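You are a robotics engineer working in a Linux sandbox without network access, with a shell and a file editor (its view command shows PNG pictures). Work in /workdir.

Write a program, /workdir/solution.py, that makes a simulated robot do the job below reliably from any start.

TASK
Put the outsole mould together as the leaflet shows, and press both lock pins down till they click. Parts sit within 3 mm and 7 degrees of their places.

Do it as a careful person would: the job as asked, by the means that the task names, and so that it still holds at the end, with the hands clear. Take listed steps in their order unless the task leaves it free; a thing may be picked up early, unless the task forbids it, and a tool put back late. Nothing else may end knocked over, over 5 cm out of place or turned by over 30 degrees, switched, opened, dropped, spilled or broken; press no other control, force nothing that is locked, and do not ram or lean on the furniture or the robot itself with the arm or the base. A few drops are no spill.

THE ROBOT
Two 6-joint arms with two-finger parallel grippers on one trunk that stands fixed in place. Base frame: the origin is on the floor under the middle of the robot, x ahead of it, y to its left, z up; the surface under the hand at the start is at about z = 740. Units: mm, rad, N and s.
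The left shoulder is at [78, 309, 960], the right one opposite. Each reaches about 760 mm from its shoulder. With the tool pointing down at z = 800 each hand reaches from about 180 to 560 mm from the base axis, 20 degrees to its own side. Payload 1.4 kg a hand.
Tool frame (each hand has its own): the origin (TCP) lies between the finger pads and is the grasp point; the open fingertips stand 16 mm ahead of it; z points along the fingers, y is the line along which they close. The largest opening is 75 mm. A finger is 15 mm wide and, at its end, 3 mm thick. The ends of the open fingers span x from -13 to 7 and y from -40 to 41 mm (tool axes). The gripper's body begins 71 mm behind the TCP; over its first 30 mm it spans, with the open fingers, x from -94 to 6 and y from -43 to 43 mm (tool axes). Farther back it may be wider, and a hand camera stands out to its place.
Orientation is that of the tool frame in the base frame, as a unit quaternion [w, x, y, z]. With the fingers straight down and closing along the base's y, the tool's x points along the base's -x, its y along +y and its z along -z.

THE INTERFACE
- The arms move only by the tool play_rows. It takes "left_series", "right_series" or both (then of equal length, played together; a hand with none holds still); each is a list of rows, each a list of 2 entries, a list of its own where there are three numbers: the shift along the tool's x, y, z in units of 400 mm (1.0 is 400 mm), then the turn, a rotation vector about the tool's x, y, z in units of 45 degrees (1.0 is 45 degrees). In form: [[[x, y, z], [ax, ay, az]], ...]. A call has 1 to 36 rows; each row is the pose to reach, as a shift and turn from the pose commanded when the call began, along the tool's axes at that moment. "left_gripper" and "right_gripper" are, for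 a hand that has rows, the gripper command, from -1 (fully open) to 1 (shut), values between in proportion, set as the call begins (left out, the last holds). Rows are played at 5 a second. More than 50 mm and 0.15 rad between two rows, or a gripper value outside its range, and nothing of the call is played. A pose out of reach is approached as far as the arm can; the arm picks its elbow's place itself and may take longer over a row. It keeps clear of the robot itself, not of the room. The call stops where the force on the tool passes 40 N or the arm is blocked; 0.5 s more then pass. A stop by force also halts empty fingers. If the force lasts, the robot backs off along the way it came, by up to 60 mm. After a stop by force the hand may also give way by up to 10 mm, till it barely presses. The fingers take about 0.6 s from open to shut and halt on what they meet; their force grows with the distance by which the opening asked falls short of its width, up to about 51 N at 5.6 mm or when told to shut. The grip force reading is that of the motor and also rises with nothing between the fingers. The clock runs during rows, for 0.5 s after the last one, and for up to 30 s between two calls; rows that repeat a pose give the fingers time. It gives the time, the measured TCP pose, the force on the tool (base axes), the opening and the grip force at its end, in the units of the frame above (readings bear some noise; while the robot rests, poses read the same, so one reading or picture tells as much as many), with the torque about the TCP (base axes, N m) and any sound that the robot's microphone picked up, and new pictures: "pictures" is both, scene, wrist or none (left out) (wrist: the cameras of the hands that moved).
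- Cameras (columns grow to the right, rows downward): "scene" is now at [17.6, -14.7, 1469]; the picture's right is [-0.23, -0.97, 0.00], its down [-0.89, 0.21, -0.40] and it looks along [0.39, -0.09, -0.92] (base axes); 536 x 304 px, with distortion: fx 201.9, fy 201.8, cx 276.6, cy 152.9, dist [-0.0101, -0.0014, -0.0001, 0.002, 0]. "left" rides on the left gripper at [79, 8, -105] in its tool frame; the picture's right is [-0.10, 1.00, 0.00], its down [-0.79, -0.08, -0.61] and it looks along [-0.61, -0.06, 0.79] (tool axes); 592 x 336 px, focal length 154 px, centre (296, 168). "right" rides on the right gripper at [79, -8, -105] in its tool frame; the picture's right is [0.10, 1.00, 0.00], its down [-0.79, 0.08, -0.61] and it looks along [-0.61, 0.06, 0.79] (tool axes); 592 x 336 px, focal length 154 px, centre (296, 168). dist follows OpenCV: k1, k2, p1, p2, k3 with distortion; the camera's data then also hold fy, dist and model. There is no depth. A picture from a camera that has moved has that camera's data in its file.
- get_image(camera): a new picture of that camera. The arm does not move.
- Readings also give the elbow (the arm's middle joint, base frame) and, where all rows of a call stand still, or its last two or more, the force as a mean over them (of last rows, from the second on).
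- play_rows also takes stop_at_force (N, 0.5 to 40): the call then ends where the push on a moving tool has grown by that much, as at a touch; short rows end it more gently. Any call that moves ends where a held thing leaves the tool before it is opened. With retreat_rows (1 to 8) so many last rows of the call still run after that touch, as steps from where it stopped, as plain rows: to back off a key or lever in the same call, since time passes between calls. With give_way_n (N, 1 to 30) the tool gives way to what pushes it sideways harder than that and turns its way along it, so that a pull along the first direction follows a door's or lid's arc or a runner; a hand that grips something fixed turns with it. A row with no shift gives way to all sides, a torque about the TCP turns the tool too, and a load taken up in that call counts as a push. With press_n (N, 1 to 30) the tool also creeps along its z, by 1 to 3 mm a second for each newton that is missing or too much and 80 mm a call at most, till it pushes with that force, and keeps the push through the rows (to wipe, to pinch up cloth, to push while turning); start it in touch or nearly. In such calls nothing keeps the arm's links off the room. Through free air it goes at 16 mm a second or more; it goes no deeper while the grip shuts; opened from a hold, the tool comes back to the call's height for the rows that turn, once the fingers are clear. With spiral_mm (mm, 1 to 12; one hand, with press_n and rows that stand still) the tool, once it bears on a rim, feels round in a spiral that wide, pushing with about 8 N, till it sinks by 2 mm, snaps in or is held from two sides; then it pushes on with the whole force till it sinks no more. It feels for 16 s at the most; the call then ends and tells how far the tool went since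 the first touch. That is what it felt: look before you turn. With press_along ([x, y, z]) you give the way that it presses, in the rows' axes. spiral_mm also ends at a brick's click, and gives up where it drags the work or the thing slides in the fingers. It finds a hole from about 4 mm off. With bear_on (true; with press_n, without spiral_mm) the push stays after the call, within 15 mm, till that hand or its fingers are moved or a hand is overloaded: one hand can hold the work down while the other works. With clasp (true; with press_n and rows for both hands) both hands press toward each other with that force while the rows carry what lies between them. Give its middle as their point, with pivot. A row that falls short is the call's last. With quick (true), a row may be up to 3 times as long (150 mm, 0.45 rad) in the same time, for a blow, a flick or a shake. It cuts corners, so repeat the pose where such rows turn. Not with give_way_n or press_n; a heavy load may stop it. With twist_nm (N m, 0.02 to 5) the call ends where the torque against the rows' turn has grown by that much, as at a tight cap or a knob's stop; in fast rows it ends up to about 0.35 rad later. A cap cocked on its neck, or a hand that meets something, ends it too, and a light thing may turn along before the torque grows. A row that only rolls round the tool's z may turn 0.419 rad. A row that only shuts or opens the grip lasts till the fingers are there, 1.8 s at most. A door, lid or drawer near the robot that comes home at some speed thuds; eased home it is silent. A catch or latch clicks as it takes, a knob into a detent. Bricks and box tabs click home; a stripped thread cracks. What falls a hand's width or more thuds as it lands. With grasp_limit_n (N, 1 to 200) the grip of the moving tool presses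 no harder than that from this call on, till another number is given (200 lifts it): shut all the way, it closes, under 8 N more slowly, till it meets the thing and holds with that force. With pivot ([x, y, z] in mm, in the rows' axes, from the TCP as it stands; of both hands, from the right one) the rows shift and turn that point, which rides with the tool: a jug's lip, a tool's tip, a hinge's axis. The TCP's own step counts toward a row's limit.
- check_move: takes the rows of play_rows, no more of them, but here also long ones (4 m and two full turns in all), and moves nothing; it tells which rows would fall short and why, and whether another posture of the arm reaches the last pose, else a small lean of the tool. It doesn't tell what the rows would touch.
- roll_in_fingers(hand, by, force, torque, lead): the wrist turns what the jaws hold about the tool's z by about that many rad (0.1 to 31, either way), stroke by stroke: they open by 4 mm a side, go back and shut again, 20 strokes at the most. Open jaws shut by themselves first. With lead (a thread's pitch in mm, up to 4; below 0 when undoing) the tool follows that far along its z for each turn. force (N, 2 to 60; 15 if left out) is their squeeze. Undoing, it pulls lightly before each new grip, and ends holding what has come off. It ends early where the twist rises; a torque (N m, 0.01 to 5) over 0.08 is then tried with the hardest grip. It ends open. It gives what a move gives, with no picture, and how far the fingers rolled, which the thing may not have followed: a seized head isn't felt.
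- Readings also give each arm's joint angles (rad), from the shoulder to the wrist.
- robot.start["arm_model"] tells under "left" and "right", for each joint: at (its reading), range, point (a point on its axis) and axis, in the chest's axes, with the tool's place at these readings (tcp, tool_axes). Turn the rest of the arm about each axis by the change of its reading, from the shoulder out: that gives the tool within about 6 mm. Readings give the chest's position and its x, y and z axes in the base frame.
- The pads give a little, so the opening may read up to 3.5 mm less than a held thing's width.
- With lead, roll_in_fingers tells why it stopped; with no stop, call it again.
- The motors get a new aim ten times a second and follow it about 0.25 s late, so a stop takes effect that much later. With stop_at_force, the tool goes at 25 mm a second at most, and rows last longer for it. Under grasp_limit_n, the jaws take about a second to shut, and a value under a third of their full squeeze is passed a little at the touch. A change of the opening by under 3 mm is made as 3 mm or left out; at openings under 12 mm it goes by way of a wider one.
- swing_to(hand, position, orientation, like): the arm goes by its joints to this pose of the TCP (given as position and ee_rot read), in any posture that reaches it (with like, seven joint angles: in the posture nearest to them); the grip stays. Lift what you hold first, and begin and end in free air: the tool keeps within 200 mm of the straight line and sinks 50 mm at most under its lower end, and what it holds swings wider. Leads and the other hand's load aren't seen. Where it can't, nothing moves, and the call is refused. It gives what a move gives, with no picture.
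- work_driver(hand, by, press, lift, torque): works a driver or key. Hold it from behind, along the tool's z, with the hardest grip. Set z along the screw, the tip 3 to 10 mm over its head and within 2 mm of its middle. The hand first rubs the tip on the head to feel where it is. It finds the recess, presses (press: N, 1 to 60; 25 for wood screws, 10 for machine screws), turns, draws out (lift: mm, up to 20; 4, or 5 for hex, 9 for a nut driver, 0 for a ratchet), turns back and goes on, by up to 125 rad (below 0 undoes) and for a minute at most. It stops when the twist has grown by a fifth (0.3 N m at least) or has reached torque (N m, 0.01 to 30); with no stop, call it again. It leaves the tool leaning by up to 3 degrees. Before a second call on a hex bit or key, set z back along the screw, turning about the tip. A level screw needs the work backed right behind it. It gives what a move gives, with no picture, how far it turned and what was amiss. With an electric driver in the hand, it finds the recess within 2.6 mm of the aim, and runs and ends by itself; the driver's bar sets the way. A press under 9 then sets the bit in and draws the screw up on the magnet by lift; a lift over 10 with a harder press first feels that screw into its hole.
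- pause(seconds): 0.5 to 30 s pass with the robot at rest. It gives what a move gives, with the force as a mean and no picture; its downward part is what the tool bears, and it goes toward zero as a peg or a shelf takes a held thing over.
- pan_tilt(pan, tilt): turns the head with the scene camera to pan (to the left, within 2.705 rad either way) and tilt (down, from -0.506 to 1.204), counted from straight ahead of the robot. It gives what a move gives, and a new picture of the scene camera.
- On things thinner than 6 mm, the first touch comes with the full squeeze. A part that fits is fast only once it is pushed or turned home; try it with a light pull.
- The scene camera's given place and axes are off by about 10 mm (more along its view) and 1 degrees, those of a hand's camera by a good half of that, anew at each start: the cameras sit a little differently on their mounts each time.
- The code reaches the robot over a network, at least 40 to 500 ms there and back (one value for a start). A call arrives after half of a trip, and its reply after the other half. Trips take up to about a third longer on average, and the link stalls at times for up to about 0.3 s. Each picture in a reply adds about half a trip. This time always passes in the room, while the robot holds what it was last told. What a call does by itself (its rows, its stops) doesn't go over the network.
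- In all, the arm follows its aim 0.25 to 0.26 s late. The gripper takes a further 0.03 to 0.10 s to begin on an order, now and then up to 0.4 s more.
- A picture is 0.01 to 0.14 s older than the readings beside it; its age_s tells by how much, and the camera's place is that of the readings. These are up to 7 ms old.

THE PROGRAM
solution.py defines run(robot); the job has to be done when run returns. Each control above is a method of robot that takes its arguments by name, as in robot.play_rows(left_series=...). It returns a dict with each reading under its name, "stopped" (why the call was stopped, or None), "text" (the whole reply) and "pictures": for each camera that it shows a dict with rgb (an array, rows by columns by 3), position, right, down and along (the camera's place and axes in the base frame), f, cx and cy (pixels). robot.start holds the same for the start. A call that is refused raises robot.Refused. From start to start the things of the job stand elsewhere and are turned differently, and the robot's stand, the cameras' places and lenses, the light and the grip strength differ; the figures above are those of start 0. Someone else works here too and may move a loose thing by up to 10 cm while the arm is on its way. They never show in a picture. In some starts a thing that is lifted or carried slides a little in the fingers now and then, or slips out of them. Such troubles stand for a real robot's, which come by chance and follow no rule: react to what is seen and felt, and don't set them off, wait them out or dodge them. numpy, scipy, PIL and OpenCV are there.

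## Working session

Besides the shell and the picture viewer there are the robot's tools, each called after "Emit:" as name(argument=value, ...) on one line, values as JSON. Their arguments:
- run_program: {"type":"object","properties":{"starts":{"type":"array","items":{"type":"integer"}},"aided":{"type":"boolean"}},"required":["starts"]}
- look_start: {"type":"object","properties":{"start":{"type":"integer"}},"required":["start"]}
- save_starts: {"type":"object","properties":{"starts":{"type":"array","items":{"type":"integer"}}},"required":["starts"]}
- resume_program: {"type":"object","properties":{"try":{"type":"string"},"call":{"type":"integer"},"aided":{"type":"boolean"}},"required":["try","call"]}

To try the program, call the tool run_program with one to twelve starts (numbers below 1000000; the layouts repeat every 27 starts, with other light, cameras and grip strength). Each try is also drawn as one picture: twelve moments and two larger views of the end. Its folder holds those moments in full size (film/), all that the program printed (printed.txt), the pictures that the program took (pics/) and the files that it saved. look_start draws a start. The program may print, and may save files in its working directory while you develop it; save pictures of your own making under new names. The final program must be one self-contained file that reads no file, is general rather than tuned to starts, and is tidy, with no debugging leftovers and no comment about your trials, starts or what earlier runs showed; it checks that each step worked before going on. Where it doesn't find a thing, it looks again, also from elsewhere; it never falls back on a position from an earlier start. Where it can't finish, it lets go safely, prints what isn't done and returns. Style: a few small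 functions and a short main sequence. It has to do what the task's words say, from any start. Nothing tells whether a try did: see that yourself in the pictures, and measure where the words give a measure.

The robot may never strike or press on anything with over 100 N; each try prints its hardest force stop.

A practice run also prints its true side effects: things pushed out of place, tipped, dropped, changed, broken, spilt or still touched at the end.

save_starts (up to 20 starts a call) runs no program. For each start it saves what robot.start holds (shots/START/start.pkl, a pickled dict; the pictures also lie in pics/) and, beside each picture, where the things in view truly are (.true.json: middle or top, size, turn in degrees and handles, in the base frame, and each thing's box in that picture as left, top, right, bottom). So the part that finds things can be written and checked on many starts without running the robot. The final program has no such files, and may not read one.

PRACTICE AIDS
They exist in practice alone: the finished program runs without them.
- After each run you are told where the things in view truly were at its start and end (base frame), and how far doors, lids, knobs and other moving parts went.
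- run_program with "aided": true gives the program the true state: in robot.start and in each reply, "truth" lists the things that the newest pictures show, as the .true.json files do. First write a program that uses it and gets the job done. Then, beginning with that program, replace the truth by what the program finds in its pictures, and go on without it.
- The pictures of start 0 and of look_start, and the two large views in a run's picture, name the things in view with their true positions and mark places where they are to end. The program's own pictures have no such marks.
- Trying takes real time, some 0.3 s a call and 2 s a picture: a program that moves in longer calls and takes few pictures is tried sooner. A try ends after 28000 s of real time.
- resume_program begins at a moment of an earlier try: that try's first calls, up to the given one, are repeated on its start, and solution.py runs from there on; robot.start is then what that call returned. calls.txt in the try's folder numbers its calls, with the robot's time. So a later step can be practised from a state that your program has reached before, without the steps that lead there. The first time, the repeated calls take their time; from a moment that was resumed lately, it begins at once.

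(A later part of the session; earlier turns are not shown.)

```bash
cd /workdir; cat dev/hook.py; cat dev/full.py; cat res.py; cat dev/x_c.py; cat lq.sh; cat an.py
```

```text
# ======== development harness
import builtins, pickle, sys, time, traceback
np.set_printoptions(precision=2, suppress=True, linewidth=200)
_out = open('out.txt', 'w')
LOG = []
import re
def dbg(*a): builtins.print(f'[{len(LOG)}]', re.sub(r'(?<=[\[ ]) +','',' '.join(map(str,a))), file=_out, flush=True)
KEYS=set()
class Tap:
    def __init__(s, robot): s._r = robot; s.start = robot.start; s.Refused = robot.Refused; s.last = robot.start
    def __getattr__(s, name):
        f = getattr(s._r, name)
        def call(**kw):
            try: o = f(**kw)
            except s.Refused as e:
                LOG.append((name, kw, {'refused': str(e)})); dbg('REFUSED', name, e); raise
            LOG.append((name, kw, o)); s.last = o
            if o.get('stopped'): dbg('STOPPED', o['stopped'][:150])
            for line in o['text'].split('\n'):
                if name!='check_move' and re.search('heard|reach',line): dbg('SOUND',line[:150])
            return o
        return call
NAMES={'heel tread plate':'heel','arch tread plate':'arch','ball tread plate':'ball','toe tread plate':'toe','size stamp':'stamp','heel filler':'filler','mould frame':'frame','mould lid':'lid','guide pin':'guide pin','air vent':'vent','pouring bush':'bush','lock pin':'lock pin'}
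TAP=[]
def all_truth():
    for o in [TAP[0].start]+[l[2] for l in LOG]:
        t=o.get('truth') or []
        yield from (t['things'] if isinstance(t,dict) else t)
BASE=[]
def base_centre():
    if BASE: return BASE[0]
    for t in all_truth():
        if t['name']=='pouring bush': return np.array([t['centre'][0]+104,t['centre'][1]-324.7,740])
def truth_of(thing):
    B=base_centre(); m=moved(thing.where(),thing.middle)
    if B is None: return ''
    t=TAP[0].last.get('truth') or []
    c=[(rot_z(90*DEG)@(t['centre']-B),t) for t in (t['things'] if isinstance(t,dict) else t) if NAMES.get(t['name'])==thing.name]
    if not c: return ''
    p,t=min(c,key=lambda x:norm(x[0]-m)); return f"true err {np.round(m-p,1)} yaw {t['yaw']+90:.0f} tilt {t['tilt']}"
def show(thing):
    w=thing.where(); return f"{thing.name} {np.round(w[:3,3],1)} yaw {heading(w)/DEG:.1f} up {np.round(w[:2,2]/DEG,1)} {truth_of(thing)}"
def drawview(world,view,things,scale=2,gain=1.2):
    im=cv2.resize(np.clip(view.rgb[...,::-1]*gain,0,255).astype(np.uint8),None,fx=scale,fy=scale,interpolation=cv2.INTER_CUBIC)
    for t in things:
        rows,tones=world.visible_edges(view,t) if t.prisms[0].tone else ([],0)
        if t.name=='leaflet':
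            for x,y in view.pixels(moved(t.pose,t.corners[len(t.corners)//2:])): cv2.circle(im,(int(x*scale),int(y*scale)),1,(255,0,0),-1)
        if not len(rows): continue
        px=view.pixels(rows[:,0]); r,n,o,c,s=world.measure(view,t,world.covariance,0)
        for (x,y),oo,cc in zip(px,o,c):
            cv2.circle(im,(int(((x+.5)*scale-.5)*16),int(((y+.5)*scale-.5)*16)),12,(0,255,0) if cc>.3 and abs(oo)<1 else (0,0,255),-1,cv2.LINE_AA,4)
    return im
def wrap(cls,name):
    def deco(f):
        old=getattr(cls,name); setattr(cls,name,lambda s,*a,**k:f(old,s,*a,**k))
    return deco
@wrap(Cell,'look')
def _(old,s,arm,*a,**k):
    E={k:x.copy() for k,x in arm.errors.items()}; v=old(s,arm,*a,**k); E,arm.errors=arm.errors,E; T=arm.tool(); arm.errors=E; e=twist_between(T,arm.tool())
    dbg('look',arm.name[0],np.round(arm.tool()[:3,3]),'inn',np.round(e[:3],1),' '.join(f'{t.name[:3]}{g*100:.0f}' for t,g in v.shares.items() if g>=0),f'q3 {arm.angles[2]:.1f} |',rel(arm) if arm.load else rel(arm.other) if arm.other.load else '')
    cv2.imwrite(f'o{len(LOG):04d}.jpg',drawview(s,v,s.things)); return v
@wrap(Cell,'recognise')
def _(old,s,view,names,spot,radius,*x):
    o2=s.observe; R=[]
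    def obs(v,th,*a,**k): g=o2(v,th,*a,**k); R.append(f'{th[0].name}@{heading(th[0].pose)/DEG:.0f}:{g[0][0]:.2f}'); return g
    s.observe=obs
    try: n,w=old(s,view,names,spot,radius,*x)
    finally: del s.observe
    dbg('  recognise',np.round(spot),' '.join(sorted(R,key=lambda r:-float(r.split(':')[1]))[:3]),'->',n and show(Thing(n,w))); return n,w
SNAP={}
@wrap(Cell,'picture')
def _(old,s,arm):
    v=old(s,arm)
    SNAP[len(LOG)]=dict(arm=arm.name,cov=np.float32(s.covariance),things=[(t.name,t.pose.copy(),t.holder and t.holder.name) for t in s.things],
        arms={a.name:dict(errors={k:e.copy() for k,e in a.errors.items()},angles=a.angles,direction=a.direction,width=a.width,table_hue=a.table_hue,table_light=getattr(a,'table_light',None)) for a in s.arms})
    return v
_init=Trouble.__init__
def _tinit(s,*a): _init(s,*a); dbg('TROUBLE',*a)
Trouble.__init__=_tinit
def rel(arm):
    t=arm.load
    return f"{t.name} {np.round(t.where()[:3,3],1)} up {np.round(t.where()[:2,2]/DEG,1)} yaw {heading(t.where())/DEG:.1f} {truth_of(t).split(' yaw')[0][5:]}" if t else f"T {np.round(arm.tool()[:3,3],1)}"
WATCH=[]
def watch():
    t=TAP[0].last.get('truth') or []; B=base_centre(); out=''
    for x in (t['things'] if isinstance(t,dict) else t) if WATCH else ():
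        n=NAMES.get(x['name']); p=rot_z(90*DEG)@(x['centre']-B)
        if n in('vent','guide pin','lock pin') and p[2]>30 and abs(p[1])<40 and p[0]*WATCH[0]>0 and abs(p[0])<150:
            out+=f"{n[0].upper()}({p[0]:.0f},{p[1]:.0f},{p[2]-30*(n=='lock pin'):.0f})t{x['tilt']}"+(f"y{x['yaw']:.0f} " if n=='vent' else ' ')
    return out
def force(arm): return np.round(rot_z(90*DEG)@TAP[0].last[arm.name+'_wrist_force'],1)
@wrap(Arm,'glide')
def _(old,s,tool,*a,**k):
    r=old(s,tool,*a,**k); e=twist_between(tool,s.tool()); dbg('  glide err',np.round(e[:3],1),np.round(e[3:]/DEG,1),'F',force(s),rel(s)); return r
@wrap(Arm,'grip')
def _(old,s,w,**k):
    T=s.tool(); r=old(s,w,**k); dbg('  grip',round(w,1),'moved',np.round(s.tool()[:3,3]-T[:3,3],1),'w',s.width,rel(s),'leads',np.int32(s.leads.ravel()*1000)); return r
@wrap(Arm,'squeeze')
def _(old,s):
    T=s.tool(); old(s); dbg('  grip 0 moved',np.round(s.tool()[:3,3]-T[:3,3],1),'w',s.width,rel(s))
CHUNK=[0]
@wrap(Arm,'urge')
def _(old,s,steps,*a,**k):
    if CHUNK[0]:
        def play(aims,**kk):
            del s.play
            for i in range(0,len(aims),CHUNK[0]):
                r=s.play(aims[i:i+CHUNK[0]],**kk); dbg('     .',i+CHUNK[0],'F',force(s),rel(s))
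            return r
        s.play=play
    r=old(s,steps,*a,**k)
    if QUIET[0]: QUIET.append('%.1f,%.1f,%.0f'%(*(s.load.where()-steps[-1][0]@s.load.pose)[:2,3],s.load.where()[2,3])+(f'F{norm(steps[-1][1]):.1f}' if norm(steps[-1][1])>.5 else '')); return r
    e=twist_between(steps[-1][0],s.tool()); dbg('  urge  lag',np.round(e[:3],1),np.round(e[3:]/DEG,1),'F',force(s),rel(s),watch()); return r
KIN=[]
@wrap(Arm,'read')
def _(old,s,r):
    old(s,r); KIN.append((len(LOG),s.name,getattr(s,'aim',s.angles).copy(),s.angles.copy(),np.r_[r[s.name+'_wrist_force'],r[s.name+'_torque']],r.get(s.name+'_mean force'),r['t']))
def pitch_of(T): return round(math.atan2(-T[2,0],-T[2,2])/DEG)
def desc(h): return '-' if not h else f'{h.arm.name[0]} c{h.cost:.1f} w{h.width:.0f} p{pitch_of(h.start@h.grip)}/{pitch_of(h.goal@h.grip)} y{heading(-h.start@h.grip)/DEG:.0f}/{heading(-h.goal@h.grip)/DEG:.0f}'
def state(s):
    return dict(v2=1,cov=s.covariance.copy(),things=[(t.name,t.pose.copy(),t.holder and t.holder.name) for t in s.things],arm=s.arm.name,missing=list(s.missing),fallen=set(s.fallen),origin=s.origin,base=base_centre(),
      locked=[SEATS.index(k) for k in s.locked],fitted=[(SEATS.index(k),s.things.index(t)) for k,t in s.fitted.items()],
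      arms={a.name:{k:v for k,v in pickle.loads(pickle.dumps({k:v for k,v in a.__dict__.items() if k not in('robot','load','other')})).items()} for a in s.arms})
def restore(robot,S):
    c=Fitter(robot); A={a.name:a for a in c.arms}
    for t in list(c.things): c.remove(t)
    for name,where,h in S['things']:
        t=c.add(name,where.copy(),np.zeros(6)); t.holder=A.get(h)
        if h: A[h].load=t
    c.locked={SEATS[i] for i in S.get('locked',())}; c.origin=S.get('origin')
    c.base=c.things[0]; c.covariance=S['cov']; c.arm=A[S['arm']]; c.missing=S['missing']; c.fallen=S.get('fallen',set()); BASE.extend([S['base']] if S.get('base') is not None else []); c.fitted={SEATS[i if 'v2' in S else {10:11,11:12,12:10}.get(i,i)]:c.things[j] for i,j in S['fitted']}
    for h,d in S['arms'].items(): A[h].__dict__.update(d)
    if not c.named('robot'): c.add('robot',c.arms[0].root()@inverse(c.arms[0].shoulder),np.zeros(6))
    return c
CHECK={}
@wrap(Fitter,'fit')
def _(old,s,seat):
    CHECK[SEATS.index(seat)]=(len(LOG),state(s)); dbg('=====',SEATS.index(seat),seat.name,'t',TAP[0].last['t']); old(s,seat); dbg('===== done',show(s.fitted[seat]))
@wrap(Fitter,'plan')
def _(old,s,thing,seat):
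    t0=time.time(); h=old(s,thing,seat)
    if not h: dbg('== no plan',show(thing)); return h
    dbg('== plan',show(thing),'|',desc(h),f'o{h.opening:.0f} tilt{(h.start@h.grip)[2,1]:.2f}','->',h.seat and h.seat.name,np.round(h.goal[:3,3]),f'{time.time()-t0:.1f}s'); return h
@wrap(Fitter,'feel_in')
def _(old,s,arm,seat,goal,way,lean,aside,w):
    dbg('== feel',seat.name,np.round(way[:2],1),round(lean/DEG),aside,'goal',np.round(s.place_of(seat)[:3,3],1)); old(s,arm,seat,goal,way,lean,aside,w)
@wrap(Fitter,'sink')
def _(old,s,*a):
    r=old(s,*a); dbg('== sunk',r,np.round(a[0].load.where()[:3,3]-a[2][:3,3],1),truth_of(a[0].load)); return r
@wrap(Fitter,'check_load')
def _(old,s,arm,*a):
    p=arm.load.pose.copy(); old(s,arm,*a); e=twist_between(p,arm.load.pose)
    if norm(e[:3])>1.5 or norm(e[3:])>2*DEG: dbg('== slid',np.round(e[:3],1),np.round(e[3:]/DEG,1),rel(arm))
@wrap(Fitter,'drag')
def _(old,s,thing):
    CHECK['drag',len(LOG)]=(len(LOG),state(s)); dbg('== drag',show(thing)); old(s,thing); dbg('== dragged',show(thing))
@wrap(Fitter,'recover')
def _(old,s):
    dbg('== recover',s.arm.width); old(s)
@wrap(Fitter,'press')
def _(old,s,pin):
    CHECK['press',len(s.locked)]=(len(LOG),state(s)); WATCH[:]=[pin.pose[0,3]]; dbg('== press',show(pin)); r=old(s,pin); dbg('== pressed',r,show(pin),watch()); WATCH[:]=[]; return r
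@wrap(Fitter,'is_seated')
def _(old,s,thing,seat):
    r=old(s,thing,seat); dbg('== seated',r,show(thing)); return r
real_run=run
@wrap(Fitter,'steer')
def _(old,s,arm,*a):
    old(s,arm,*a); dbg('== steered',rel(arm),watch())
@wrap(Fitter,'thread')
def _(old,s,arm,seat,stance):
    WATCH[:]=[seat.place[0]]; CHECK['thread',SEATS.index(seat)]=(len(LOG),state(s)); dbg('== thread')
    try: old(s,arm,seat,stance); dbg('== caught',rel(arm),watch())
    finally: WATCH[:]=[]
QUIET=[0]
@wrap(Arm,'creep')
def _(old,s,tool,push,tol):
    n=len(LOG); QUIET[:]=[1]
    try: r=old(s,tool,push,tol)
    finally: trace=QUIET[1:]; QUIET[:]=[0]
    dbg('  creep',len(LOG)-n,np.round(-r,1),rel(s),watch(),' '.join(trace)); return r
@wrap(Fitter,'watch')
def _(old,s,arm):
    old(s,arm); dbg('== watch',[(np.round(w.tool()[:3,3]),round(w.gap(w.angles)),round(norm((w.tool()@w.mount())[:3,3]-arm.load.where()[:3,3])),round(math.acos(abs(w.tool()[:3,1]@arm.tool()[:3,1]))/DEG),pitch_of(w.tool())) for w in s.watchers])
@wrap(Fitter,'mend')
def _(old,s):
    CHECK['mend',len(s.locked)]=(len(LOG),state(s)); dbg('===== mend'); old(s)
def run(robot):
    tap = Tap(robot)
    TAP.append(tap)
    try: main(tap)
    except Exception:
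        dbg(traceback.format_exc()[-700:]); builtins.print(traceback.format_exc()[-150:])
    finally: pickle.dump((dict(robot.start), LOG), open('log.pkl', 'wb')); pickle.dump(SNAP,open('snap.pkl','wb')); pickle.dump(KIN,open('kin.pkl','wb')); pickle.dump(CHECK,open('check.pkl','wb'))
main=real_run
# res.py run key [seats expr] : builds solution.py that resumes at a check point
import pickle,sys,base64,zlib,os,numpy as np
run,key=sys.argv[1],eval(sys.argv[2]); n,S=pickle.load(open(f'/workdir/runs/{run}/check.pkl','rb'))[key]
if S.get('base') is None:
    st,L=pickle.load(open(f'/workdir/runs/{run}/log.pkl','rb'))
    for o in [st]+[l[2] for l in L]:
        t=o.get('truth') or []
        b=[x for x in (t['things'] if isinstance(t,dict) else t) if x['name']=='pouring bush']
        if b: S['base']=np.array([b[0]['centre'][0]+104,b[0]['centre'][1]-324.7,740]); break
body=sys.argv[3] if len(sys.argv)>3 else '[c.fit(s) for s in SEATS if s not in c.fitted]; c.park(c.arm)'
open('/workdir/dev/res.py','w').write(f"import base64,zlib\ndef main(robot):\n    c=restore(robot,pickle.loads(zlib.decompress(base64.b64decode({base64.b64encode(zlib.compress(pickle.dumps(S)))!r}))))\n    {body}\n")
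os.system('/workdir/mk.sh '+os.environ.get('X','')+' dev/res.py'); L=pickle.load(open(f'/workdir/runs/{run}/log.pkl','rb'))[1]
print('resume',run,'at call',len(open(f'/workdir/runs/{run}/calls.txt').readlines())-sum('refused' not in l[2] for l in L[n:]))
def true_things(name):
    t=TAP[0].last.get('truth') or []; B=base_centre()
    return [(rot_z(90*DEG)@(x['centre']-B),x) for x in (t['things'] if isinstance(t,dict) else t) if NAMES.get(x['name'])==name]
def vents_in():
    return sum(abs(p[2]-60)<1.5 and abs(p[1])<4 and x['tilt']<8 for p,x in true_things('vent'))
def short():
    out=''
    for n in('lock pin','frame','lid','vent','guide pin'):
        for p,x in true_things(n):
            if p[2]>30 or n=='vent': out+=f"{n[:2]}({p[0]:.0f},{p[1]:.0f}"+(f",{p[2]-30:.0f}" if n=='lock pin' else '')+")"+(f"t{x['tilt']}" if n[0] in 'vg' or n=='lock pin' else '')+(f"y{x['yaw']:.0f} " if n=='vent' else ' ')
    return out.replace('-0,','0,').replace('-0)','0)')
def say(*a): builtins.print(len(LOG),*a); dbg('@@',*a)
def start(c,side=1):
    a=c.arm; t=a.load; s=SEATS[13 if side>0 else 14]
    R=rot_z(STANCE*DEG)
    def st(d,tip): return pose((side*LOCK_X+d[0],d[1],tip),R)
    c.loosen(); c.travel(a,st((0,0),80)@inverse(t.pose)); c.watch(a); c.check_load(a)
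    c.steer(a,lambda:pose((*c.place_of(s)[:2,3],63),R)); c.set_down(a,pose((*c.place_of(s)[:2,3],51),R),3)
    c.steer(a,lambda:st((0,0),48))
    return a,t,st
def extreme(c,ways,keep=0):
    a,t,st=start(c)
    for k,w in enumerate(ways):
        d=np.array([*w,0.])/norm(w)
        a.urge([(st(2*d,47.5)@inverse(t.pose),3*d,6)]); say(k,w,'pushed',short())
        a.urge([(st(1.5*d,47.5)@inverse(t.pose),keep*d,2),(st(1.5*d,41)@inverse(t.pose),keep*d-1.5*UP,8)]); say(k,'down  ',short(),force(a))
        a.settle_aim(); a.creep(st((0,0),41)@inverse(t.pose),2,(.7,.7,2)); say(k,'centre',short())
        if vents_in()==0: break
        a.creep(st((0,0),48)@inverse(t.pose),10,(9,9,1.2)); c.check_load(a); say(k,'lifted',short())
STANCE=120
def tipof(t): return np.round(t.where()[:3,3]-(119,0,0),1)
def brief():
    s=short(); return s[:s.index('ve')].replace('fr','f').replace('li','l')+' '.join(f"v({p[0]:.0f},{p[1]:.0f})t{x['tilt']}y{x['yaw']:.0f}" for p,x in true_things('vent'))+' g'+','.join(str(x['tilt']) for p,x in true_things('guide pin'))
def feel(c,n,free=False,N=6,F=2.5):
    a,t,st=start(c); rng=np.random.default_rng(3)
    for k in range(n):
        d0=rng.uniform(-.7,.7,2); ends=[]; a0=rng.uniform(0,6.3)
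        for turn in a0+np.arange(N)*2*math.pi/N:
            way=rot_z(turn)[:,0]
            a.urge([(st(d0+2.5*way[:2],49)@inverse(t.pose),F*way,5)]); ends.append(tipof(t))
        ends=np.array(ends); m=ends.mean(0)[:2]
        say(k,'ends',*ends,'mid',np.round(m,1))
        a.urge([(st(m,48)@inverse(t.pose),0*UP,4)]); e=tipof(t)
        n0=len(LOG); a.creep(st(m,47.5)@inverse(t.pose),2.5,(.6,.6,1.2)); say(k,'   centred',e,len(LOG)-n0,tipof(t),brief())
        if free:
            p=t.pose.copy(); w=a.width; c.hand_over(t,None); a.play([a.aim]*2,w+8); say(k,'   dropped',brief())
            if vents_in()==0: break
            z=max(q[2]-30 for q,x in true_things('lock pin'))
            t.pose=st((0,0),z-1.5); c.doubt(t,AT_RELEASE/2)
            a.glide(t.pose@inverse(p)); a.glide(t.pose@inverse(p)); a.squeeze(); c.hand_over(t,a); c.doubt(t,AT_GRIP*2)
        else:
            c.set_down(a,st(m,41),2); say(k,'   caught ',tipof(t),brief())
            if vents_in()==0: break
        a.creep(st((0,0),50)@inverse(t.pose),10,(9,9,1.5)); c.check_load(a)
#!/bin/bash
W=${W:-230} /workdir/lg.sh "$@" | sed -E 's/ (bas|lid|rac|fra|ven|bus|gui|loc|sta|arc|toe|bal|fil|hee)[0-9]+\b//g; s/ inn \[[^]]*\]//' | cut -c1-${V:-170}
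import sys,re
for run in sys.argv[1:]:
    print('##',run); cur=None; out=[]; n0=0
    for l in open(f'/workdir/runs/{run}/out.txt'):
        m=re.match(r'\[(\d+)\] (.*)',l)
        if not m: out.append(l.strip()[:100]); continue
        n,t=int(m[1]),m[2]
        if t.startswith('===== done'):
            e=re.search(r'err \[(.*?)\].*tilt (\d+)',t); continue
        if t.startswith('====='): out.append(f"\n{n}:{re.sub(r' t [0-9.]+','',t[6:])}")
        elif t.startswith('== plan'):
            h=re.search(r'\| (\w) c([\d.]+) w(\d+) p(\S+).*-> (\w+)',t); out.append(f'{h[1]}c{float(h[2]):.0f}w{h[3]}p{h[4]}'+('>T' if h[5]=='None' else ''))
        elif t.startswith('== sunk'): out.append('ok' if 'True' in t else f'x@{n}')
        elif t.startswith('== seated False'): out.append(f'UNSEATED@{n}')
        elif t.startswith('== slid'): out.append(f'slid@{n}')
        elif t.startswith('TROUBLE'): out.append(f'<{n} {t[8:60]}>')
        elif t.startswith('== drag '): out.append(f'DRAG@{n}')
        elif t.startswith('STOPPED'): out.append(f'STOP@{n}')
        elif t.startswith('== catch'): out.append(f'catch@{n}')
        elif t.startswith('== caught'): out.append(re.sub(r'.*\] (?=[GVL])','',t))
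        elif t.startswith('== pressed'): out.append(f'pressed@{n} '+t.split()[2]+' '+re.sub(r'.*tilt \d+','',t))
        elif t.startswith('SOUND heard'): out.append(f'({t[13:30]})')
    print(' '.join(out).replace(' \n',' | '))
```

```bash
cd /workdir; cat t_cap.py; python3 t_cap.py 2>&1 | tail -60 | cut -c1-220
```

```text
import pickle,glob,re,numpy as np,os,sys
def th(o):
    t=o.get('truth') or []
    return t['things'] if isinstance(t,dict) else t
for d in sorted(glob.glob('runs/0[4-9]*')):
    if not os.path.exists(d+'/log.pkl') or (len(sys.argv)>1 and d[5:8]<sys.argv[1]): continue
    try: st,L=pickle.load(open(d+'/log.pkl','rb'))
    except Exception as e: continue
    T=[th(l[2]) for l in L]
    B=None
    for o in [th(st)]+T:
        b=[x for x in o if x['name']=='pouring bush']
        if b: B=np.array([b[0]['centre'][0]+104,b[0]['centre'][1]-324.7,740]); 
        if b: break
    if B is None: continue
    if abs(b[0]['centre'][2]-779)>1:
        f=[x for o in T for x in o if x['name']=='mould frame']
        if not f: continue
        B=np.array([round((f[0]['centre'][0]-47)/50)*50+47,round((f[0]['centre'][1]-10)/50)*50+10.3,740])
    def P(t): p=t['centre']-B; return np.array([-p[1],p[0],p[2]])
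    for side in (1,-1):
        tr=[]
        for n,o in enumerate(T):
            p=[t for t in o if t['name']=='lock pin' and np.hypot(P(t)[0]-119*side,P(t)[1])<6 and P(t)[2]<95]
            if p: tr.append((n,p[0],o))
        for k in range(1,len(tr)):
            if P(tr[k-1][1])[2]-30>44.5>=P(tr[k][1])[2]-30:
                def S(j):
                    n,p,o=tr[min(j,len(tr)-1)]; q=P(p)
                    s=f"P({q[0]-119*side:.0f},{q[1]:.0f},{q[2]-30:.0f})t{p['tilt']}"
                    for t in o:
                        if t['name']=='mould lid': s+=f" L({P(t)[0]:.0f},{P(t)[1]:.0f})y{t['yaw']+90:.0f}"
                    for t in o:
                        if t['name']=='mould frame': s+=f" F({P(t)[0]:.0f},{P(t)[1]:.0f})"
                    s+=' '+''.join((f'v{P(t)[1]:.0f}' if abs(t['centre'][2]-800)<2.5 and t['tilt']<15 else 'X') for t in o if t['name']=='air vent')
                    return s
                n=tr[k][0]
                w=[(L[n][2][h+'_width']) for h in ('left','right')]
                print(d[5:],n+1,side,'held' if L[n][1].get('right_gripper',L[n][1].get('left_gripper')) is None and min(abs(x-18.5) for x in w)<2 else 'FREE',S(k-1),'>',S(k),'>',S(k+2))
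060_start2 119 1 held P(1,1,45)t1 L(1,1)y0 F(0,0) v1 > P(1,1,42)t2 L(1,1)y0 F(0,0) v1 > P(1,1,42)t1 L(1,1)y0 F(0,0) v1
060_start2 136 1 held P(2,2,47)t1 L(1,1)y0 F(0,0) v1 > P(1,1,42)t2 L(1,0)y0 F(0,0) v1 > P(1,1,42)t2 L(1,0)y0 F(0,0) v1
060_start2 150 1 held P(1,1,46)t1 L(0,1)y0 F(0,0) v1 > P(1,1,44)t1 L(0,0)y0 F(0,0) v1 > P(1,1,43)t1 L(0,0)y0 F(0,0) v1
060_start2 163 1 held P(0,1,45)t1 L(1,1)y0 F(0,0) v1 > P(0,0,43)t1 L(1,1)y0 F(0,0) v1 > P(0,0,53)t1 L(0,0)y0 F(0,0) v0
060_start2 174 1 held P(0,0,48)t1 L(0,0)y0 F(0,0) v1 > P(0,0,44)t1 L(0,0)y0 F(0,0) v1 > P(0,0,42)t0 L(0,0)y0 F(0,0) v1
060_start2 186 1 held P(0,0,47)t1 L(0,0)y0 F(0,0) v0 > P(0,0,43)t1 L(0,0)y0 F(0,0) v0 > P(0,0,43)t1 L(0,0)y0 F(0,0) v0
060_start2 202 1 held P(0,1,47)t1 L(1,1)y0 F(0,0) v1 > P(1,1,43)t2 L(1,1)y0 F(0,0) v1 > P(1,1,42)t2 L(1,1)y0 F(0,0) v1
060_start2 248 1 held P(1,0,47)t1 L(1,0)y0 F(0,0) v1 > P(1,-1,44)t1 L(1,0)y-1 F(0,-1) v0 > P(0,0,43)t1 L(1,0)y0 F(0,0) X
060_start2 262 1 held P(1,1,47)t1 L(1,0)y0 F(0,0) X > P(0,1,43)t1 L(1,0)y0 F(0,0) X > P(1,1,54)t1 L(0,1)y0 F(0,0) X
060_start2 275 1 held P(0,0,46)t2 L(0,0)y0 F(0,0) X > P(0,0,44)t2 L(0,0)y0 F(0,0) X > P(0,1,43)t1 L(0,0)y0 F(0,0) X
061_start4 90 1 FREE P(0,0,50)t3 L(0,1)y0 F(0,0) XX > P(0,2,43)t3 L(0,1)y0 F(0,0) XX > P(0,2,43)t3 L(0,1)y0 F(0,0) XX
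061_start4 160 -1 FREE P(-1,1,50)t0 L(0,1)y0 F(0,0) XX > P(-1,1,43)t2 L(0,0)y0 F(0,0) XX > P(-1,1,43)t2 L(0,0)y0 F(0,0) XX
062_start11 949 1 FREE P(0,-1,51)t1 L(1,-2)y0 F(0,-1) v-1v-2 > P(0,-2,43)t4 L(0,-1)y0 F(0,-1) v-1v-2 > P(0,-2,43)t4 L(0,-1)y0 F(0,-1) v-1v-2
062_start11 1000 -1 FREE P(1,-1,48)t1 L(0,-1)y0 F(0,-1) v-1v-2 > P(1,-2,43)t5 L(0,-1)y0 F(0,-1) v-1X > P(1,-2,43)t5 L(0,-1)y0 F(0,-1) v-1X
062_start13 1197 1 FREE P(2,0,48)t1 L(1,-1)y0 F(0,-1) v0 > P(1,0,43)t3 L(1,-1)y0 F(0,-1) v0 > P(1,0,43)t3 L(1,-1)y0 F(0,-1) v0
062_start13 1271 -1 FREE P(0,0,50)t1 L(1,-1)y0 F(0,-1) v0v0 > P(2,-1,43)t4 L(1,-1)y0 F(0,-1) v0v0 > P(2,-2,43)t5 L(1,-1)y0 F(0,-1) v0v0
062_start9 673 1 FREE P(1,0,52)t1 L(1,0)y0 F(0,0) v1v1 > P(1,2,40)t5 L(1,0)y0 F(0,0) XX > P(1,2,40)t5 L(1,0)y0 F(0,0) XX
062_start9 764 -1 FREE P(0,1,49)t0 L(1,0)y0 F(0,0) X > P(2,1,43)t4 L(1,0)y0 F(0,0) X > P(3,1,43)t6 L(1,0)y0 F(0,0) X
064_start9 11 1 held P(0,0,46)t1 L(1,0)y0 F(0,0) v1v1 > P(0,0,44)t0 L(1,0)y0 F(0,0) v1v1 > P(0,0,43)t0 L(1,0)y0 F(0,0) v1v1
065_start9 9 1 FREE P(1,-1,51)t1 L(1,0)y0 F(0,0) v0v1 > P(1,0,43)t1 L(1,0)y0 F(0,0) v0v1 > P(1,0,43)t1 L(1,0)y0 F(0,0) v0v1
065_start9 25 1 FREE P(1,-1,53)t2 L(1,0)y0 F(0,0) v0v1 > P(2,0,43)t3 L(1,0)y0 F(0,0) v0v1 > P(2,0,43)t3 L(1,0)y0 F(0,0) v0v1
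065_start9 44 1 FREE P(1,0,52)t1 L(1,0)y0 F(0,0) v1v1 > P(1,0,43)t1 L(1,0)y0 F(0,0) v1v1 > P(1,0,43)t1 L(1,0)y0 F(0,0) v1v1
065_start9 60 1 FREE P(0,-2,50)t1 L(1,0)y-1 F(0,0) v0v1 > P(0,-1,43)t2 L(1,0)y-1 F(0,0) v0v1 > P(0,-1,43)t2 L(1,0)y-1 F(0,0) v0v1
065_start9 72 1 FREE P(0,-1,53)t2 L(1,0)y-1 F(0,0) v0v2 > P(0,-1,43)t3 L(1,0)y-1 F(0,0) v0v2 > P(0,-1,43)t3 L(1,0)y-1 F(0,0) v0v2
065_start9 83 1 FREE P(0,-1,53)t2 L(1,0)y0 F(0,0) v1v2 > P(0,-1,43)t3 L(1,0)y0 F(0,0) v1v2 > P(0,-1,43)t3 L(1,0)y0 F(0,0) v1v2
065_start9 95 1 FREE P(2,0,53)t3 L(1,0)y0 F(0,0) v1v2 > P(2,-1,43)t4 L(1,0)y0 F(0,0) v1v2 > P(2,-1,43)t4 L(1,0)y0 F(0,0) v1v2
065_start9 110 1 FREE P(1,-1,51)t1 L(1,0)y-1 F(0,0) v0v2 > P(1,-1,43)t2 L(1,0)y-1 F(0,0) v0v2 > P(1,-1,43)t2 L(1,0)y-1 F(0,0) v0v2
065_start9 141 1 FREE P(2,0,52)t1 L(1,0)y0 F(0,0) v1v1 > P(2,0,43)t4 L(1,0)y0 F(0,0) v1v1 > P(2,0,43)t4 L(1,0)y0 F(0,0) v1v1
065_start9 187 1 FREE P(1,-2,52)t1 L(1,0)y-1 F(0,0) v0v1 > P(0,0,31)t0 L(1,0)y0 F(0,0) v0v1 > P(0,0,31)t0 L(1,0)y0 F(0,0) v0v1
066_start9 33 1 FREE P(0,0,47)t1 L(-433,-293)y29 F(0,-1) XX > P(0,0,43)t1 L(-433,-293)y29 F(0,-1) XX > P(0,0,43)t1 L(-433,-293)y29 F(0,-1) XX
066_start9 53 1 FREE P(0,0,47)t1 L(-433,-293)y29 F(0,-1) XX > P(0,0,43)t0 L(-433,-293)y29 F(0,-1) XX > P(0,0,43)t0 L(-433,-293)y29 F(0,-1) XX
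066_start9 84 1 FREE P(0,0,46)t1 L(-433,-293)y29 F(0,-1) XX > P(0,0,43)t1 L(-433,-293)y29 F(0,-1) XX > P(0,0,43)t1 L(-433,-293)y29 F(0,-1) XX
066_start9 107 1 FREE P(1,-2,47)t3 L(-433,-293)y29 F(0,-1) XX > P(0,0,32)t1 L(-433,-293)y29 F(0,-1) XX > P(0,0,32)t1 L(-433,-293)y29 F(0,-1) XX
067_start9 77 1 held P(0,-1,45)t1 L(-72,-164)y-30 F(-436,-275)  > P(1,-1,43)t1 L(-72,-164)y-30 F(-436,-275)  > P(0,0,43)t1 L(-72,-164)y-30 F(-436,-275) 
072_start16 765 1 held P(0,-1,45)t0 L(-1,0)y0 F(0,0) v0v0 > P(0,-1,44)t0 L(-1,0)y0 F(0,0) v0v0 > P(-2,-1,43)t4 L(-1,0)y0 F(0,0) v0v0
072_start16 816 -1 held P(1,0,46)t1 L(0,0)y0 F(0,0) v0v0 > P(1,0,43)t2 L(0,0)y0 F(0,0) v0v0 > P(1,0,43)t2 L(0,0)y0 F(0,0) v0v0
073_start0 793 1 held P(0,-1,46)t0 L(0,-2)y0 F(0,-1) v-1v-2 > P(0,-1,43)t1 L(0,-2)y0 F(0,-1) v-1v-2 > P(0,-1,43)t1 L(0,-2)y0 F(0,-1) v-1v-2
073_start0 882 -1 held P(0,-1,45)t0 L(0,-1)y0 F(0,-1) v-1 > P(-1,0,44)t0 L(0,-1)y0 F(0,-1) v-1 > P(0,0,43)t0 L(0,-1)y0 F(0,-1) v-1
073_start18 870 1 held P(1,0,49)t1 L(0,0)y0 F(-1,0) v0 > P(1,-1,44)t2 L(0,0)y0 F(0,0) v0 > P(1,0,43)t2 L(0,0)y0 F(0,0) v0
073_start18 949 -1 held P(0,0,45)t0 L(0,0)y0 F(0,0) v0v0 > P(0,0,43)t0 L(0,0)y0 F(0,0) v0v0 > P(0,0,43)t0 L(0,0)y0 F(0,0) v0v0
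074_start14 788 1 held P(1,-1,45)t1 L(0,-2)y0 F(0,-1) v-2v-2 > P(0,-1,43)t2 L(0,-2)y0 F(0,-1) v-1v-2 > P(0,-1,43)t2 L(0,-2)y0 F(0,-1) v-1v-2
074_start14 882 -1 held P(0,-1,46)t1 L(0,-2)y0 F(0,-1) v-1v-2 > P(0,-1,44)t1 L(0,-2)y0 F(0,-1) v-1v-2 > P(0,-1,36)t3 L(0,-1)y0 F(0,-1) XX
074_start15 784 1 held P(1,-1,45)t1 L(1,-1)y0 F(1,-1) v-1v-1 > P(0,0,44)t1 L(0,-1)y0 F(1,-1) v-1v-1 > P(0,0,43)t0 L(0,-1)y0 F(1,-1) v-1v-1
074_start15 880 -1 held P(-1,1,49)t1 L(0,-1)y0 F(1,-1) v0v-1 > P(0,-1,44)t2 L(0,-1)y0 F(1,-1) v0v-1 > P(0,0,43)t1 L(0,-1)y0 F(1,-1) v0v-1
074_start17 780 1 held P(1,0,47)t2 L(1,-1)y0 F(0,-1) v0 > P(1,0,43)t2 L(1,-1)y0 F(0,-1) v0 > P(1,0,42)t2 L(1,-1)y0 F(0,-1) v0
074_start17 889 -1 held P(0,-1,45)t1 L(0,-1)y0 F(0,-1) v0v-1 > P(0,-1,43)t1 L(0,-1)y0 F(0,-1) v0v-1 > P(0,-1,43)t2 L(0,-1)y0 F(0,-1) v0v-1
075_start10 1047 1 held P(0,0,46)t1 L(0,-1)y0 F(-1,-1) v-1v-1 > P(0,0,44)t1 L(0,-1)y0 F(-1,-1) v-1v-1 > P(0,0,44)t1 L(0,-1)y0 F(-1,-1) v-1v-1
075_start10 1137 -1 held P(0,0,45)t1 L(0,-1)y0 F(-1,-1) v0v0 > P(0,0,44)t1 L(0,-1)y0 F(-1,-1) v0v0 > P(0,0,43)t1 L(0,-1)y0 F(-1,-1) v0v0
075_start14 686 1 held P(0,-1,46)t1 L(0,-1)y0 F(0,-1) v-1v-1 > P(-1,0,44)t3 L(-1,0)y0 F(-1,0) XX > P(0,-1,43)t1 L(0,0)y0 F(0,-1) XX
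075_start14 802 -1 held P(0,-1,45)t0 L(0,-1)y0 F(0,-1) X > P(0,0,43)t1 L(0,-1)y0 F(0,-1) X > P(0,0,43)t1 L(0,-1)y0 F(0,-1) X
075_start19 747 1 held P(0,-1,45)t1 L(0,0)y0 F(0,-1) v0v0 > P(0,-1,43)t1 L(0,0)y0 F(0,-1) v0v0 > P(0,-1,43)t1 L(0,0)y0 F(0,-1) v0v0
075_start19 815 -1 held P(-1,0,46)t1 L(0,-1)y0 F(0,-1) v0v-1 > P(0,0,44)t1 L(0,-1)y0 F(0,-1) v0v0 > P(0,0,43)t1 L(0,-1)y0 F(0,-1) v0v0
076_start14 33 1 held P(0,-3,49)t1 L(0,-2)y0 F(0,-1) v-2v-1 > P(0,-1,42)t3 L(0,-1)y0 F(0,-1) v0v-2 > P(0,-1,42)t2 L(0,-1)y0 F(0,-1) v0v-2
076_start14 59 1 held P(1,1,47)t2 L(0,0)y1 F(0,0) v1v-1 > P(0,0,43)t1 L(0,-2)y0 F(0,-1) Xv-1 > P(0,0,43)t1 L(0,-2)y0 F(0,-1) Xv-1
076_start14 70 1 held P(-1,2,52)t2 L(-1,0)y1 F(0,0) Xv-1 > P(0,0,42)t1 L(0,-1)y0 F(0,-1) Xv-1 > P(0,0,43)t1 L(0,-1)y0 F(0,-1) Xv-1
076_start14 83 1 held P(3,0,50)t1 L(2,-1)y0 F(1,-1) Xv-1 > P(1,-1,43)t2 L(0,-1)y0 F(0,-1) XX > P(1,-1,43)t2 L(0,-1)y0 F(0,-1) XX
077_start14 48 1 held P(0,-1,47)t0 L(-1,-2)y0 F(0,-1) v-2v-1 > P(0,0,44)t0 L(-1,-1)y0 F(0,-1) v-1v-1 > P(0,0,43)t0 L(-1,-1)y0 F(0,-1) v-1v-1
077_start14 263 1 held P(0,0,46)t0 L(0,0)y0 F(0,0) v0v0 > P(0,0,44)t0 L(0,0)y0 F(0,0) v0v0 > P(0,0,43)t0 L(0,0)y0 F(0,0) v0v0
077_start14 284 1 held P(0,0,47)t1 L(0,-1)y0 F(0,-1) v-1v0 > P(0,0,43)t1 L(0,-1)y0 F(0,-1) v-1v0 > P(0,0,43)t1 L(0,-1)y0 F(0,-1) v-1v0
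077_start14 308 1 held P(2,0,48)t1 L(2,0)y0 F(1,-1) v0v0 > P(1,0,44)t1 L(2,0)y0 F(1,-1) v0v0 > P(0,0,41)t1 L(0,0)y0 F(0,-1) XX
```

```bash
cd /workdir; cat src/30_vision.py; ls runs | tail -50 | tr '\n' ' '; cat tl.py
```

```text
# ---------------------------------------------------------------- pictures

FINGER_RIDGE = np.array([(6.9, 3.05, 14), (7, 7.4, -11), (7.3, 23.7, -50)])
FINGER_BACK = np.array([(-12.8, 0.92, 13), (-42.6, 0.92, -34)])
FINGER_END = np.array([(6.9, 0.9, 16.1), (6.9, 1.8, 16.1)])
FINGER_OUTLINE = np.array([*FINGER_END, *FINGER_RIDGE, (9, 24, -72), (-55, 0, -56), *FINGER_BACK[::-1]])
BODY_FRONT = np.array([(7, -52, -56), (7, 52, -56), (25, 62, -95), (25, -62, -95)])
BODY = np.array(list(itertools.product((-94, 25), (-52, 52), (-62, -160))))
GREYS = ('pale', 'paper', 'steel')
TABLE_FRONT, TABLE_BACK, TABLE_END = -240, 340, 488


def finger_points(points, width, side):
    return (np.asarray(points, float) + (0, width / 2, 0)) * (1, side, 1)


def ramp(values, low, high):
    return np.clip((values - low) / (high - low), 0, 1).astype(np.float32)


def sampled(image, pixels):
    pixels = np.float32(pixels)
    return cv2.remap(image, pixels[..., 0], pixels[..., 1], cv2.INTER_CUBIC, borderMode=cv2.BORDER_REPLICATE)


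def hidden(points, eye, things):
    """Which of the points one of the things hides from the eye."""
    covered, rays = np.zeros(len(points), bool), unit(points - eye)
    for thing in things:
        back = inverse(thing.where())
        near = norm(np.cross(rays, moved(thing.where(), thing.middle) - eye), axis=1) < norm(thing.extent)
        for prism in thing.prisms if near.any() else ():
            covered[near] |= prism.hides(moved(back, points[near]), moved(back, eye))
    return covered


class View:
    """A picture from a hand's camera, with its colours judged against the table's."""

    def __init__(self, arm, picture):
        self.arm, self.focal = arm, picture['f']
        self.centre = np.array([picture['cx'], picture['cy']]) - 0.5
        self.rgb = cv2.GaussianBlur(np.float32(picture['rgb']), (0, 0), 0.6)
        self.size = np.array(self.rgb.shape[1::-1])
        self.place()
        logs = np.log(self.rgb + 6)
        colour = np.dstack([logs[..., 0] - logs[..., 1], logs[..., 1] - logs[..., 2], logs[..., 1]])
        warm, yellow, light = np.moveaxis(colour - self.table_colour(colour), -1, 0)
        lit = ramp(light, -2.0, -1.4)
        self.tones = {
            'green': ramp(-warm, 0.15, 0.45),
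            'pale': ramp(-yellow - warm, 0.08, 0.25) * ramp(warm, -0.4, -0.25) * lit,
            'paper': ramp(-yellow - warm, 0.04, 0.12) * ramp(light, -0.5, -0.25),
            'steel': ramp(-yellow - warm, 0, 0.2) * ramp(warm, -0.4, -0.25),
            'yellow': ramp(yellow, 0.15, 0.5) * ramp(yellow - warm, 0, 0.25),
            'brown': ramp(warm + yellow, 0.08, 0.24) * ramp(warm, 0.03, 0.1) * ramp(yellow - warm, -0.6, -0.3) * lit,
            'copper': ramp(warm, 0.25, 0.45),
            'red': ramp(warm - yellow, 0.4, 0.9),
            'dark': 1 - ramp(light, -1.3, -0.6)}

    def place(self):
        """Takes over the filter's present idea of the camera's pose."""
        self.tool, self.mount = self.arm.tool(), self.arm.mount()
        self.camera = self.tool @ self.mount
        mask = np.zeros(self.size[::-1], np.uint8)
        for arm in (self.arm, self.arm.other):
            fingers = [finger_points(FINGER_OUTLINE, arm.width, side) for side in (-1, 1)]
            for part in fingers + [BODY_FRONT if arm is self.arm else BODY]:
                corners = moved(arm.tool(), part)
                if arm is self.arm:
                    cv2.fillPoly(mask, [np.int32(np.round(self.pixels(corners)))], 1)
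                elif moved(inverse(self.camera), corners)[:, 2].min() > 20:
                    cv2.fillPoly(mask, [cv2.convexHull(np.int32(np.round(self.pixels(corners))))], 1)
        self.open = cv2.dilate(mask, np.ones((5, 5), np.uint8)) == 0

    def table_colour(self, colour):
        """The commonest colour where the table should be; its hue is kept from picture to picture."""
        rows, columns = np.mgrid[4:self.size[1]:6, 4:self.size[0]:6]
        spots = self.on_level(np.dstack([columns, rows]), 0)
        seen = colour[rows, columns][self.open[rows, columns] & (np.abs(spots[..., 0] + 80) < 450)
                                     & (np.abs(spots[..., 1] + 40) < 190)]
        hue = self.arm.table_hue
        if hue is None:
            hue = np.median(seen[seen[:, 2] > np.percentile(seen[:, 2], 40), :2], 0)
        alike = seen[norm(seen[:, :2] - hue, axis=1) < 0.08]
        if len(alike) > 150:
            self.arm.table_hue = np.median(alike[:, :2], 0)
            self.arm.table_light = np.percentile(alike[:, 2], 65)
        return np.float32([*self.arm.table_hue, self.arm.table_light])

    def pixels(self, points):
        local = moved(inverse(self.camera), points)
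        return local[..., :2] / np.maximum(local[..., 2:], 1) * self.focal + self.centre

    def on_level(self, pixels, height):
        """Where the rays through the pixels meet the level plane at this height."""
        rays = np.concatenate([(pixels - self.centre) / self.focal, np.ones_like(pixels[..., :1])], -1)
        rays = rays @ self.camera[:3, :3].T
        return self.camera[:3, 3] + rays * (height - self.camera[2, 3]) / np.minimum(rays[..., 2:], -0.01)

    def inside(self, pixels):
        return ((pixels > 3) & (pixels < self.size - 4)).all(-1)

    def shows(self, points):
        """Which points lie in the picture and are not behind the gripper."""
        pixels = self.pixels(points)
        shown = self.inside(pixels)
        shown[shown] = self.open[tuple(np.int32(np.round(pixels[shown])).T[::-1])]
        return shown

    def edge_offsets(self, pixels, normals, tone, spread):
        """How far along each normal the likeliest edge lies, and how clear it is (0 to 1).

        tone is the colour expected on the inner side, or None for an edge of any colours.
        """
        reach = min(2.5 * spread.max() + 1, 16)
        steps = np.arange(-reach - 2, reach + 2.01, 0.5)
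        lines = pixels[:, None] + normals[:, None] * steps[:, None]
        colours = sampled(self.rgb, lines)
        rise = norm(colours[:, 2:] - colours[:, :-2], axis=2)
        level = (norm(colours[:, :-6], axis=2) + norm(colours[:, 6:], axis=2)) / 2 + 30
        before, here, after = rise[:, 1:-3], rise[:, 2:-2], rise[:, 3:-1]
        clear = ramp(here / level, 0.02, 0.16 if tone in ('', 'pale', 'paper', 'dark') else 0.07) * (here >= before) * (here > after)
        if tone not in ('', 'steel'):
            tones = sampled(self.tones[tone], lines)
            clear = clear * ramp(tones[:, :-6] - tones[:, 6:], -0.05 if tone in GREYS else 0.05, 0.3)
        steps = steps[3:-3]
        best = (clear * np.sqrt(here) * np.exp(-0.5 * (steps / spread[:, None]) ** 2)).argmax(1)
        before, here, after, clear = (a[np.arange(len(best)), best] for a in (before, here, after, clear))
        fine = 0.25 * (before - after) / np.minimum(before - 2 * here + after, -1e-6)
        return steps[best] + np.clip(fine, -0.5, 0.5), clear * (np.abs(steps[best]) < 2.5 * spread + 1)

    def plan_view(self, tone, middle, radius, height, step, known):
        """A tone on a level square seen from above: 1 where it is, -1 where not, 0 where unseen or known."""
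        unknown = np.ones_like(self.tones[tone])
        for thing in known:
            corners = moved(thing.where(), thing.corners)
            corners = corners[moved(inverse(self.camera), corners)[:, 2] > 15]
            if len(corners) and (tone in GREYS or thing.prisms[0].tone not in GREYS):
                hull = cv2.convexHull(np.int32(np.round(self.pixels(corners))))
                cv2.fillPoly(unknown, [hull], 0)
                cv2.polylines(unknown, [hull], True, 0, 4)
        offsets = np.arange(-round(radius / step), round(radius / step) + 1) * step
        points = np.stack(np.broadcast_arrays(middle[0] + offsets, middle[1] + offsets[:, None], height), -1)
        pixels = self.pixels(points)
        plan = (2 * sampled(self.tones[tone], pixels) - 1) * (sampled(unknown, pixels) > 0.5) * self.shows(points)
        if radius < 150:
            plan[plan < 0] *= ~hidden(points[plan < 0], self.camera[:3, 3], known)
        return plan

    def shadow(self, points, height):
        """Where the points appear in a plan view at this height."""
        eye = self.camera[:3, 3]
        return (eye + (points - eye) * (height - eye[2]) / np.minimum(points[:, 2:] - eye[2], -5))[:, :2]

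    def stencil(self, prisms, where, spot, radius, step):
        """Weights that add up to 1 over a plan view about the spot in which just these prisms stand out."""
        side = 2 * round(radius / step) + 1
        mask = np.zeros((side, side), np.uint8)

        def cells(loop, z):
            flat = self.shadow(moved(where, np.c_[loop, np.full(len(loop), z)]), spot[2])
            return np.int32(np.round(((flat - spot[:2]) / step + side // 2) * 16))

        for prism in prisms:
            loops = [cells(prism.outline, prism.top)]
            if prism.shows == 'silhouette':
                loops = [cv2.convexHull(np.vstack(loops + [cells(prism.outline, prism.bottom)]))]
            elif prism.bottom == 0:
                loops += [cells(hole, prism.top) for hole in prism.holes]
            cv2.fillPoly(mask, loops, 1, shift=4)
        brush = cv2.getStructuringElement(cv2.MORPH_ELLIPSE, (7, 7))
        outer, inner = cv2.dilate(mask, brush) - mask, mask - cv2.erode(mask, brush, iterations=2)
        return np.float32(inner / max(inner.sum(), 1) - outer / max(outer.sum(), 1)) / 2

    def search(self, name, guess, spot, radius, turns, known=(), more_views=()):
        """The best match for each turn of a guess about a spot, shifted within a radius; best first."""
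        prisms = [prism for prism in SHAPES[name] if prism.tone]
        corners = moved(guess, corner_points(prisms))
        spot = np.array([*spot[:2], moved(guess, UP * prisms[0].top)[2]])
        margin = norm(self.shadow(corners, spot[2]) - spot[:2], axis=1).max() * 1.1 + 12
        step = 2.0 if margin > 120 else 1.0
        margin = round(min(margin, 250) / step) * step
        tones = {prism.tone: [like for like in prisms if like.tone == prism.tone] for prism in prisms}
        plans = [np.mean([view.plan_view(tone, spot, radius + margin, spot[2], step, known)
                          for view in (self, *more_views)], 0) for tone in tones]
        found = []
        for turn in turns:
            where = pose(spot, rot_z(turn)) @ pose(-spot) @ guess
            scores = sum(share * cv2.matchTemplate(plan, self.stencil(alike, where, spot, margin, step), cv2.TM_CCORR)
                         for share, alike, plan in zip((1,) if len(tones) == 1 else (0.7, 0.3), tones.values(), plans))
            _, score, _, cell = cv2.minMaxLoc(scores)
            found.append((score, pose([*(np.array(cell) - len(scores) // 2) * step, 0]) @ where))
        return sorted(found, key=lambda match: -match[0])

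    def blobs(self, tone, known):
        """Area and middle of the patches of a tone on the table that the known things do not explain.

        A lock pin's red head may hang over the table's front edge.
        """
        front = TABLE_FRONT - 25 * (tone == 'red')
        plan = np.uint8(self.plan_view(tone, (0, 0), 500, 8, 2, known) > 0.1)
        _, _, stats, middles = cv2.connectedComponentsWithStats(plan)
        return [(4 * area, middle) for area, middle in zip(stats[1:, 4], 2 * middles[1:] - 500)
                if area > 10 and middle[0] < TABLE_END and front < middle[1] < TABLE_BACK
                and norm(middle - self.camera[:2, 3]) < 430]
048_start3 049_start4 050_start0 050_start2 050_start4 050_start7 051_start4 052_start4 053_start6 054_start0 055_start0 056_start0 057_start2 058_start2 059_start2 060_start2 061_start4 062_start10 062_start11 062_start12 062_start13 062_start8 062_start9 063_start9 064_start9 065_start9 066_start9 067_start9 068_start8 069_start10 070_start10 071_start10 072_start14 072_start15 072_start16 072_start8 073_start0 073_start10 073_start17 073_start18 074_start10 074_start14 074_start15 074_start17 075_start10 075_start13 075_start14 075_start19 076_start14 077_start14 # tl.py run from to names : true places call by call (mould frame)
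import sys,pickle,numpy as np,re
run,a,b=sys.argv[1],int(sys.argv[2]),int(sys.argv[3]); pat=sys.argv[4]
st,LOG=pickle.load(open(f'runs/{run}/log.pkl','rb'))
def th(o):
    t=o.get('truth') or []
    return t['things'] if isinstance(t,dict) else t
B=None
for o in [st]+[l[2] for l in LOG]:
    for t in th(o):
        if t['name']=='pouring bush' and B is None: B=np.array([t['centre'][0]+104,t['centre'][1]-324.7,740])
if B is None or len(sys.argv)>5:
    B=np.array([float(x) for x in sys.argv[5].split(',')]) if len(sys.argv)>5 and ',' in sys.argv[5] else [v[1]['base'] for v in pickle.load(open(f'runs/{run}/check.pkl','rb')).values()][0]
for i in range(a,min(b,len(LOG))+1):
    n,kw,o=LOG[i-1]; s=''
    for t in th(o):
        if re.search(pat,t['name']):
            p=t['centre']-B; s+=f" {t['name'].split()[-1][:3] if 'pin' not in t['name'] and 'plate' not in t['name'] else t['name'][:3]}({-p[1]:.0f},{p[0]:.0f},{p[2]:.0f})y{t.get('yaw',0)+90:.0f}t{t.get('tilt')}"
    h='left' if 'left_series' in kw or kw.get('hand')=='left' else 'right'
    f=o.get(h+'_wrist_force',[0,0,0])
    print(i,n[:5],h[0],len(kw.get(h+'_series',[])),f"F({-f[1]:.0f},{f[0]:.0f},{f[2]:.0f})",o.get('heard') or '',s)
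```

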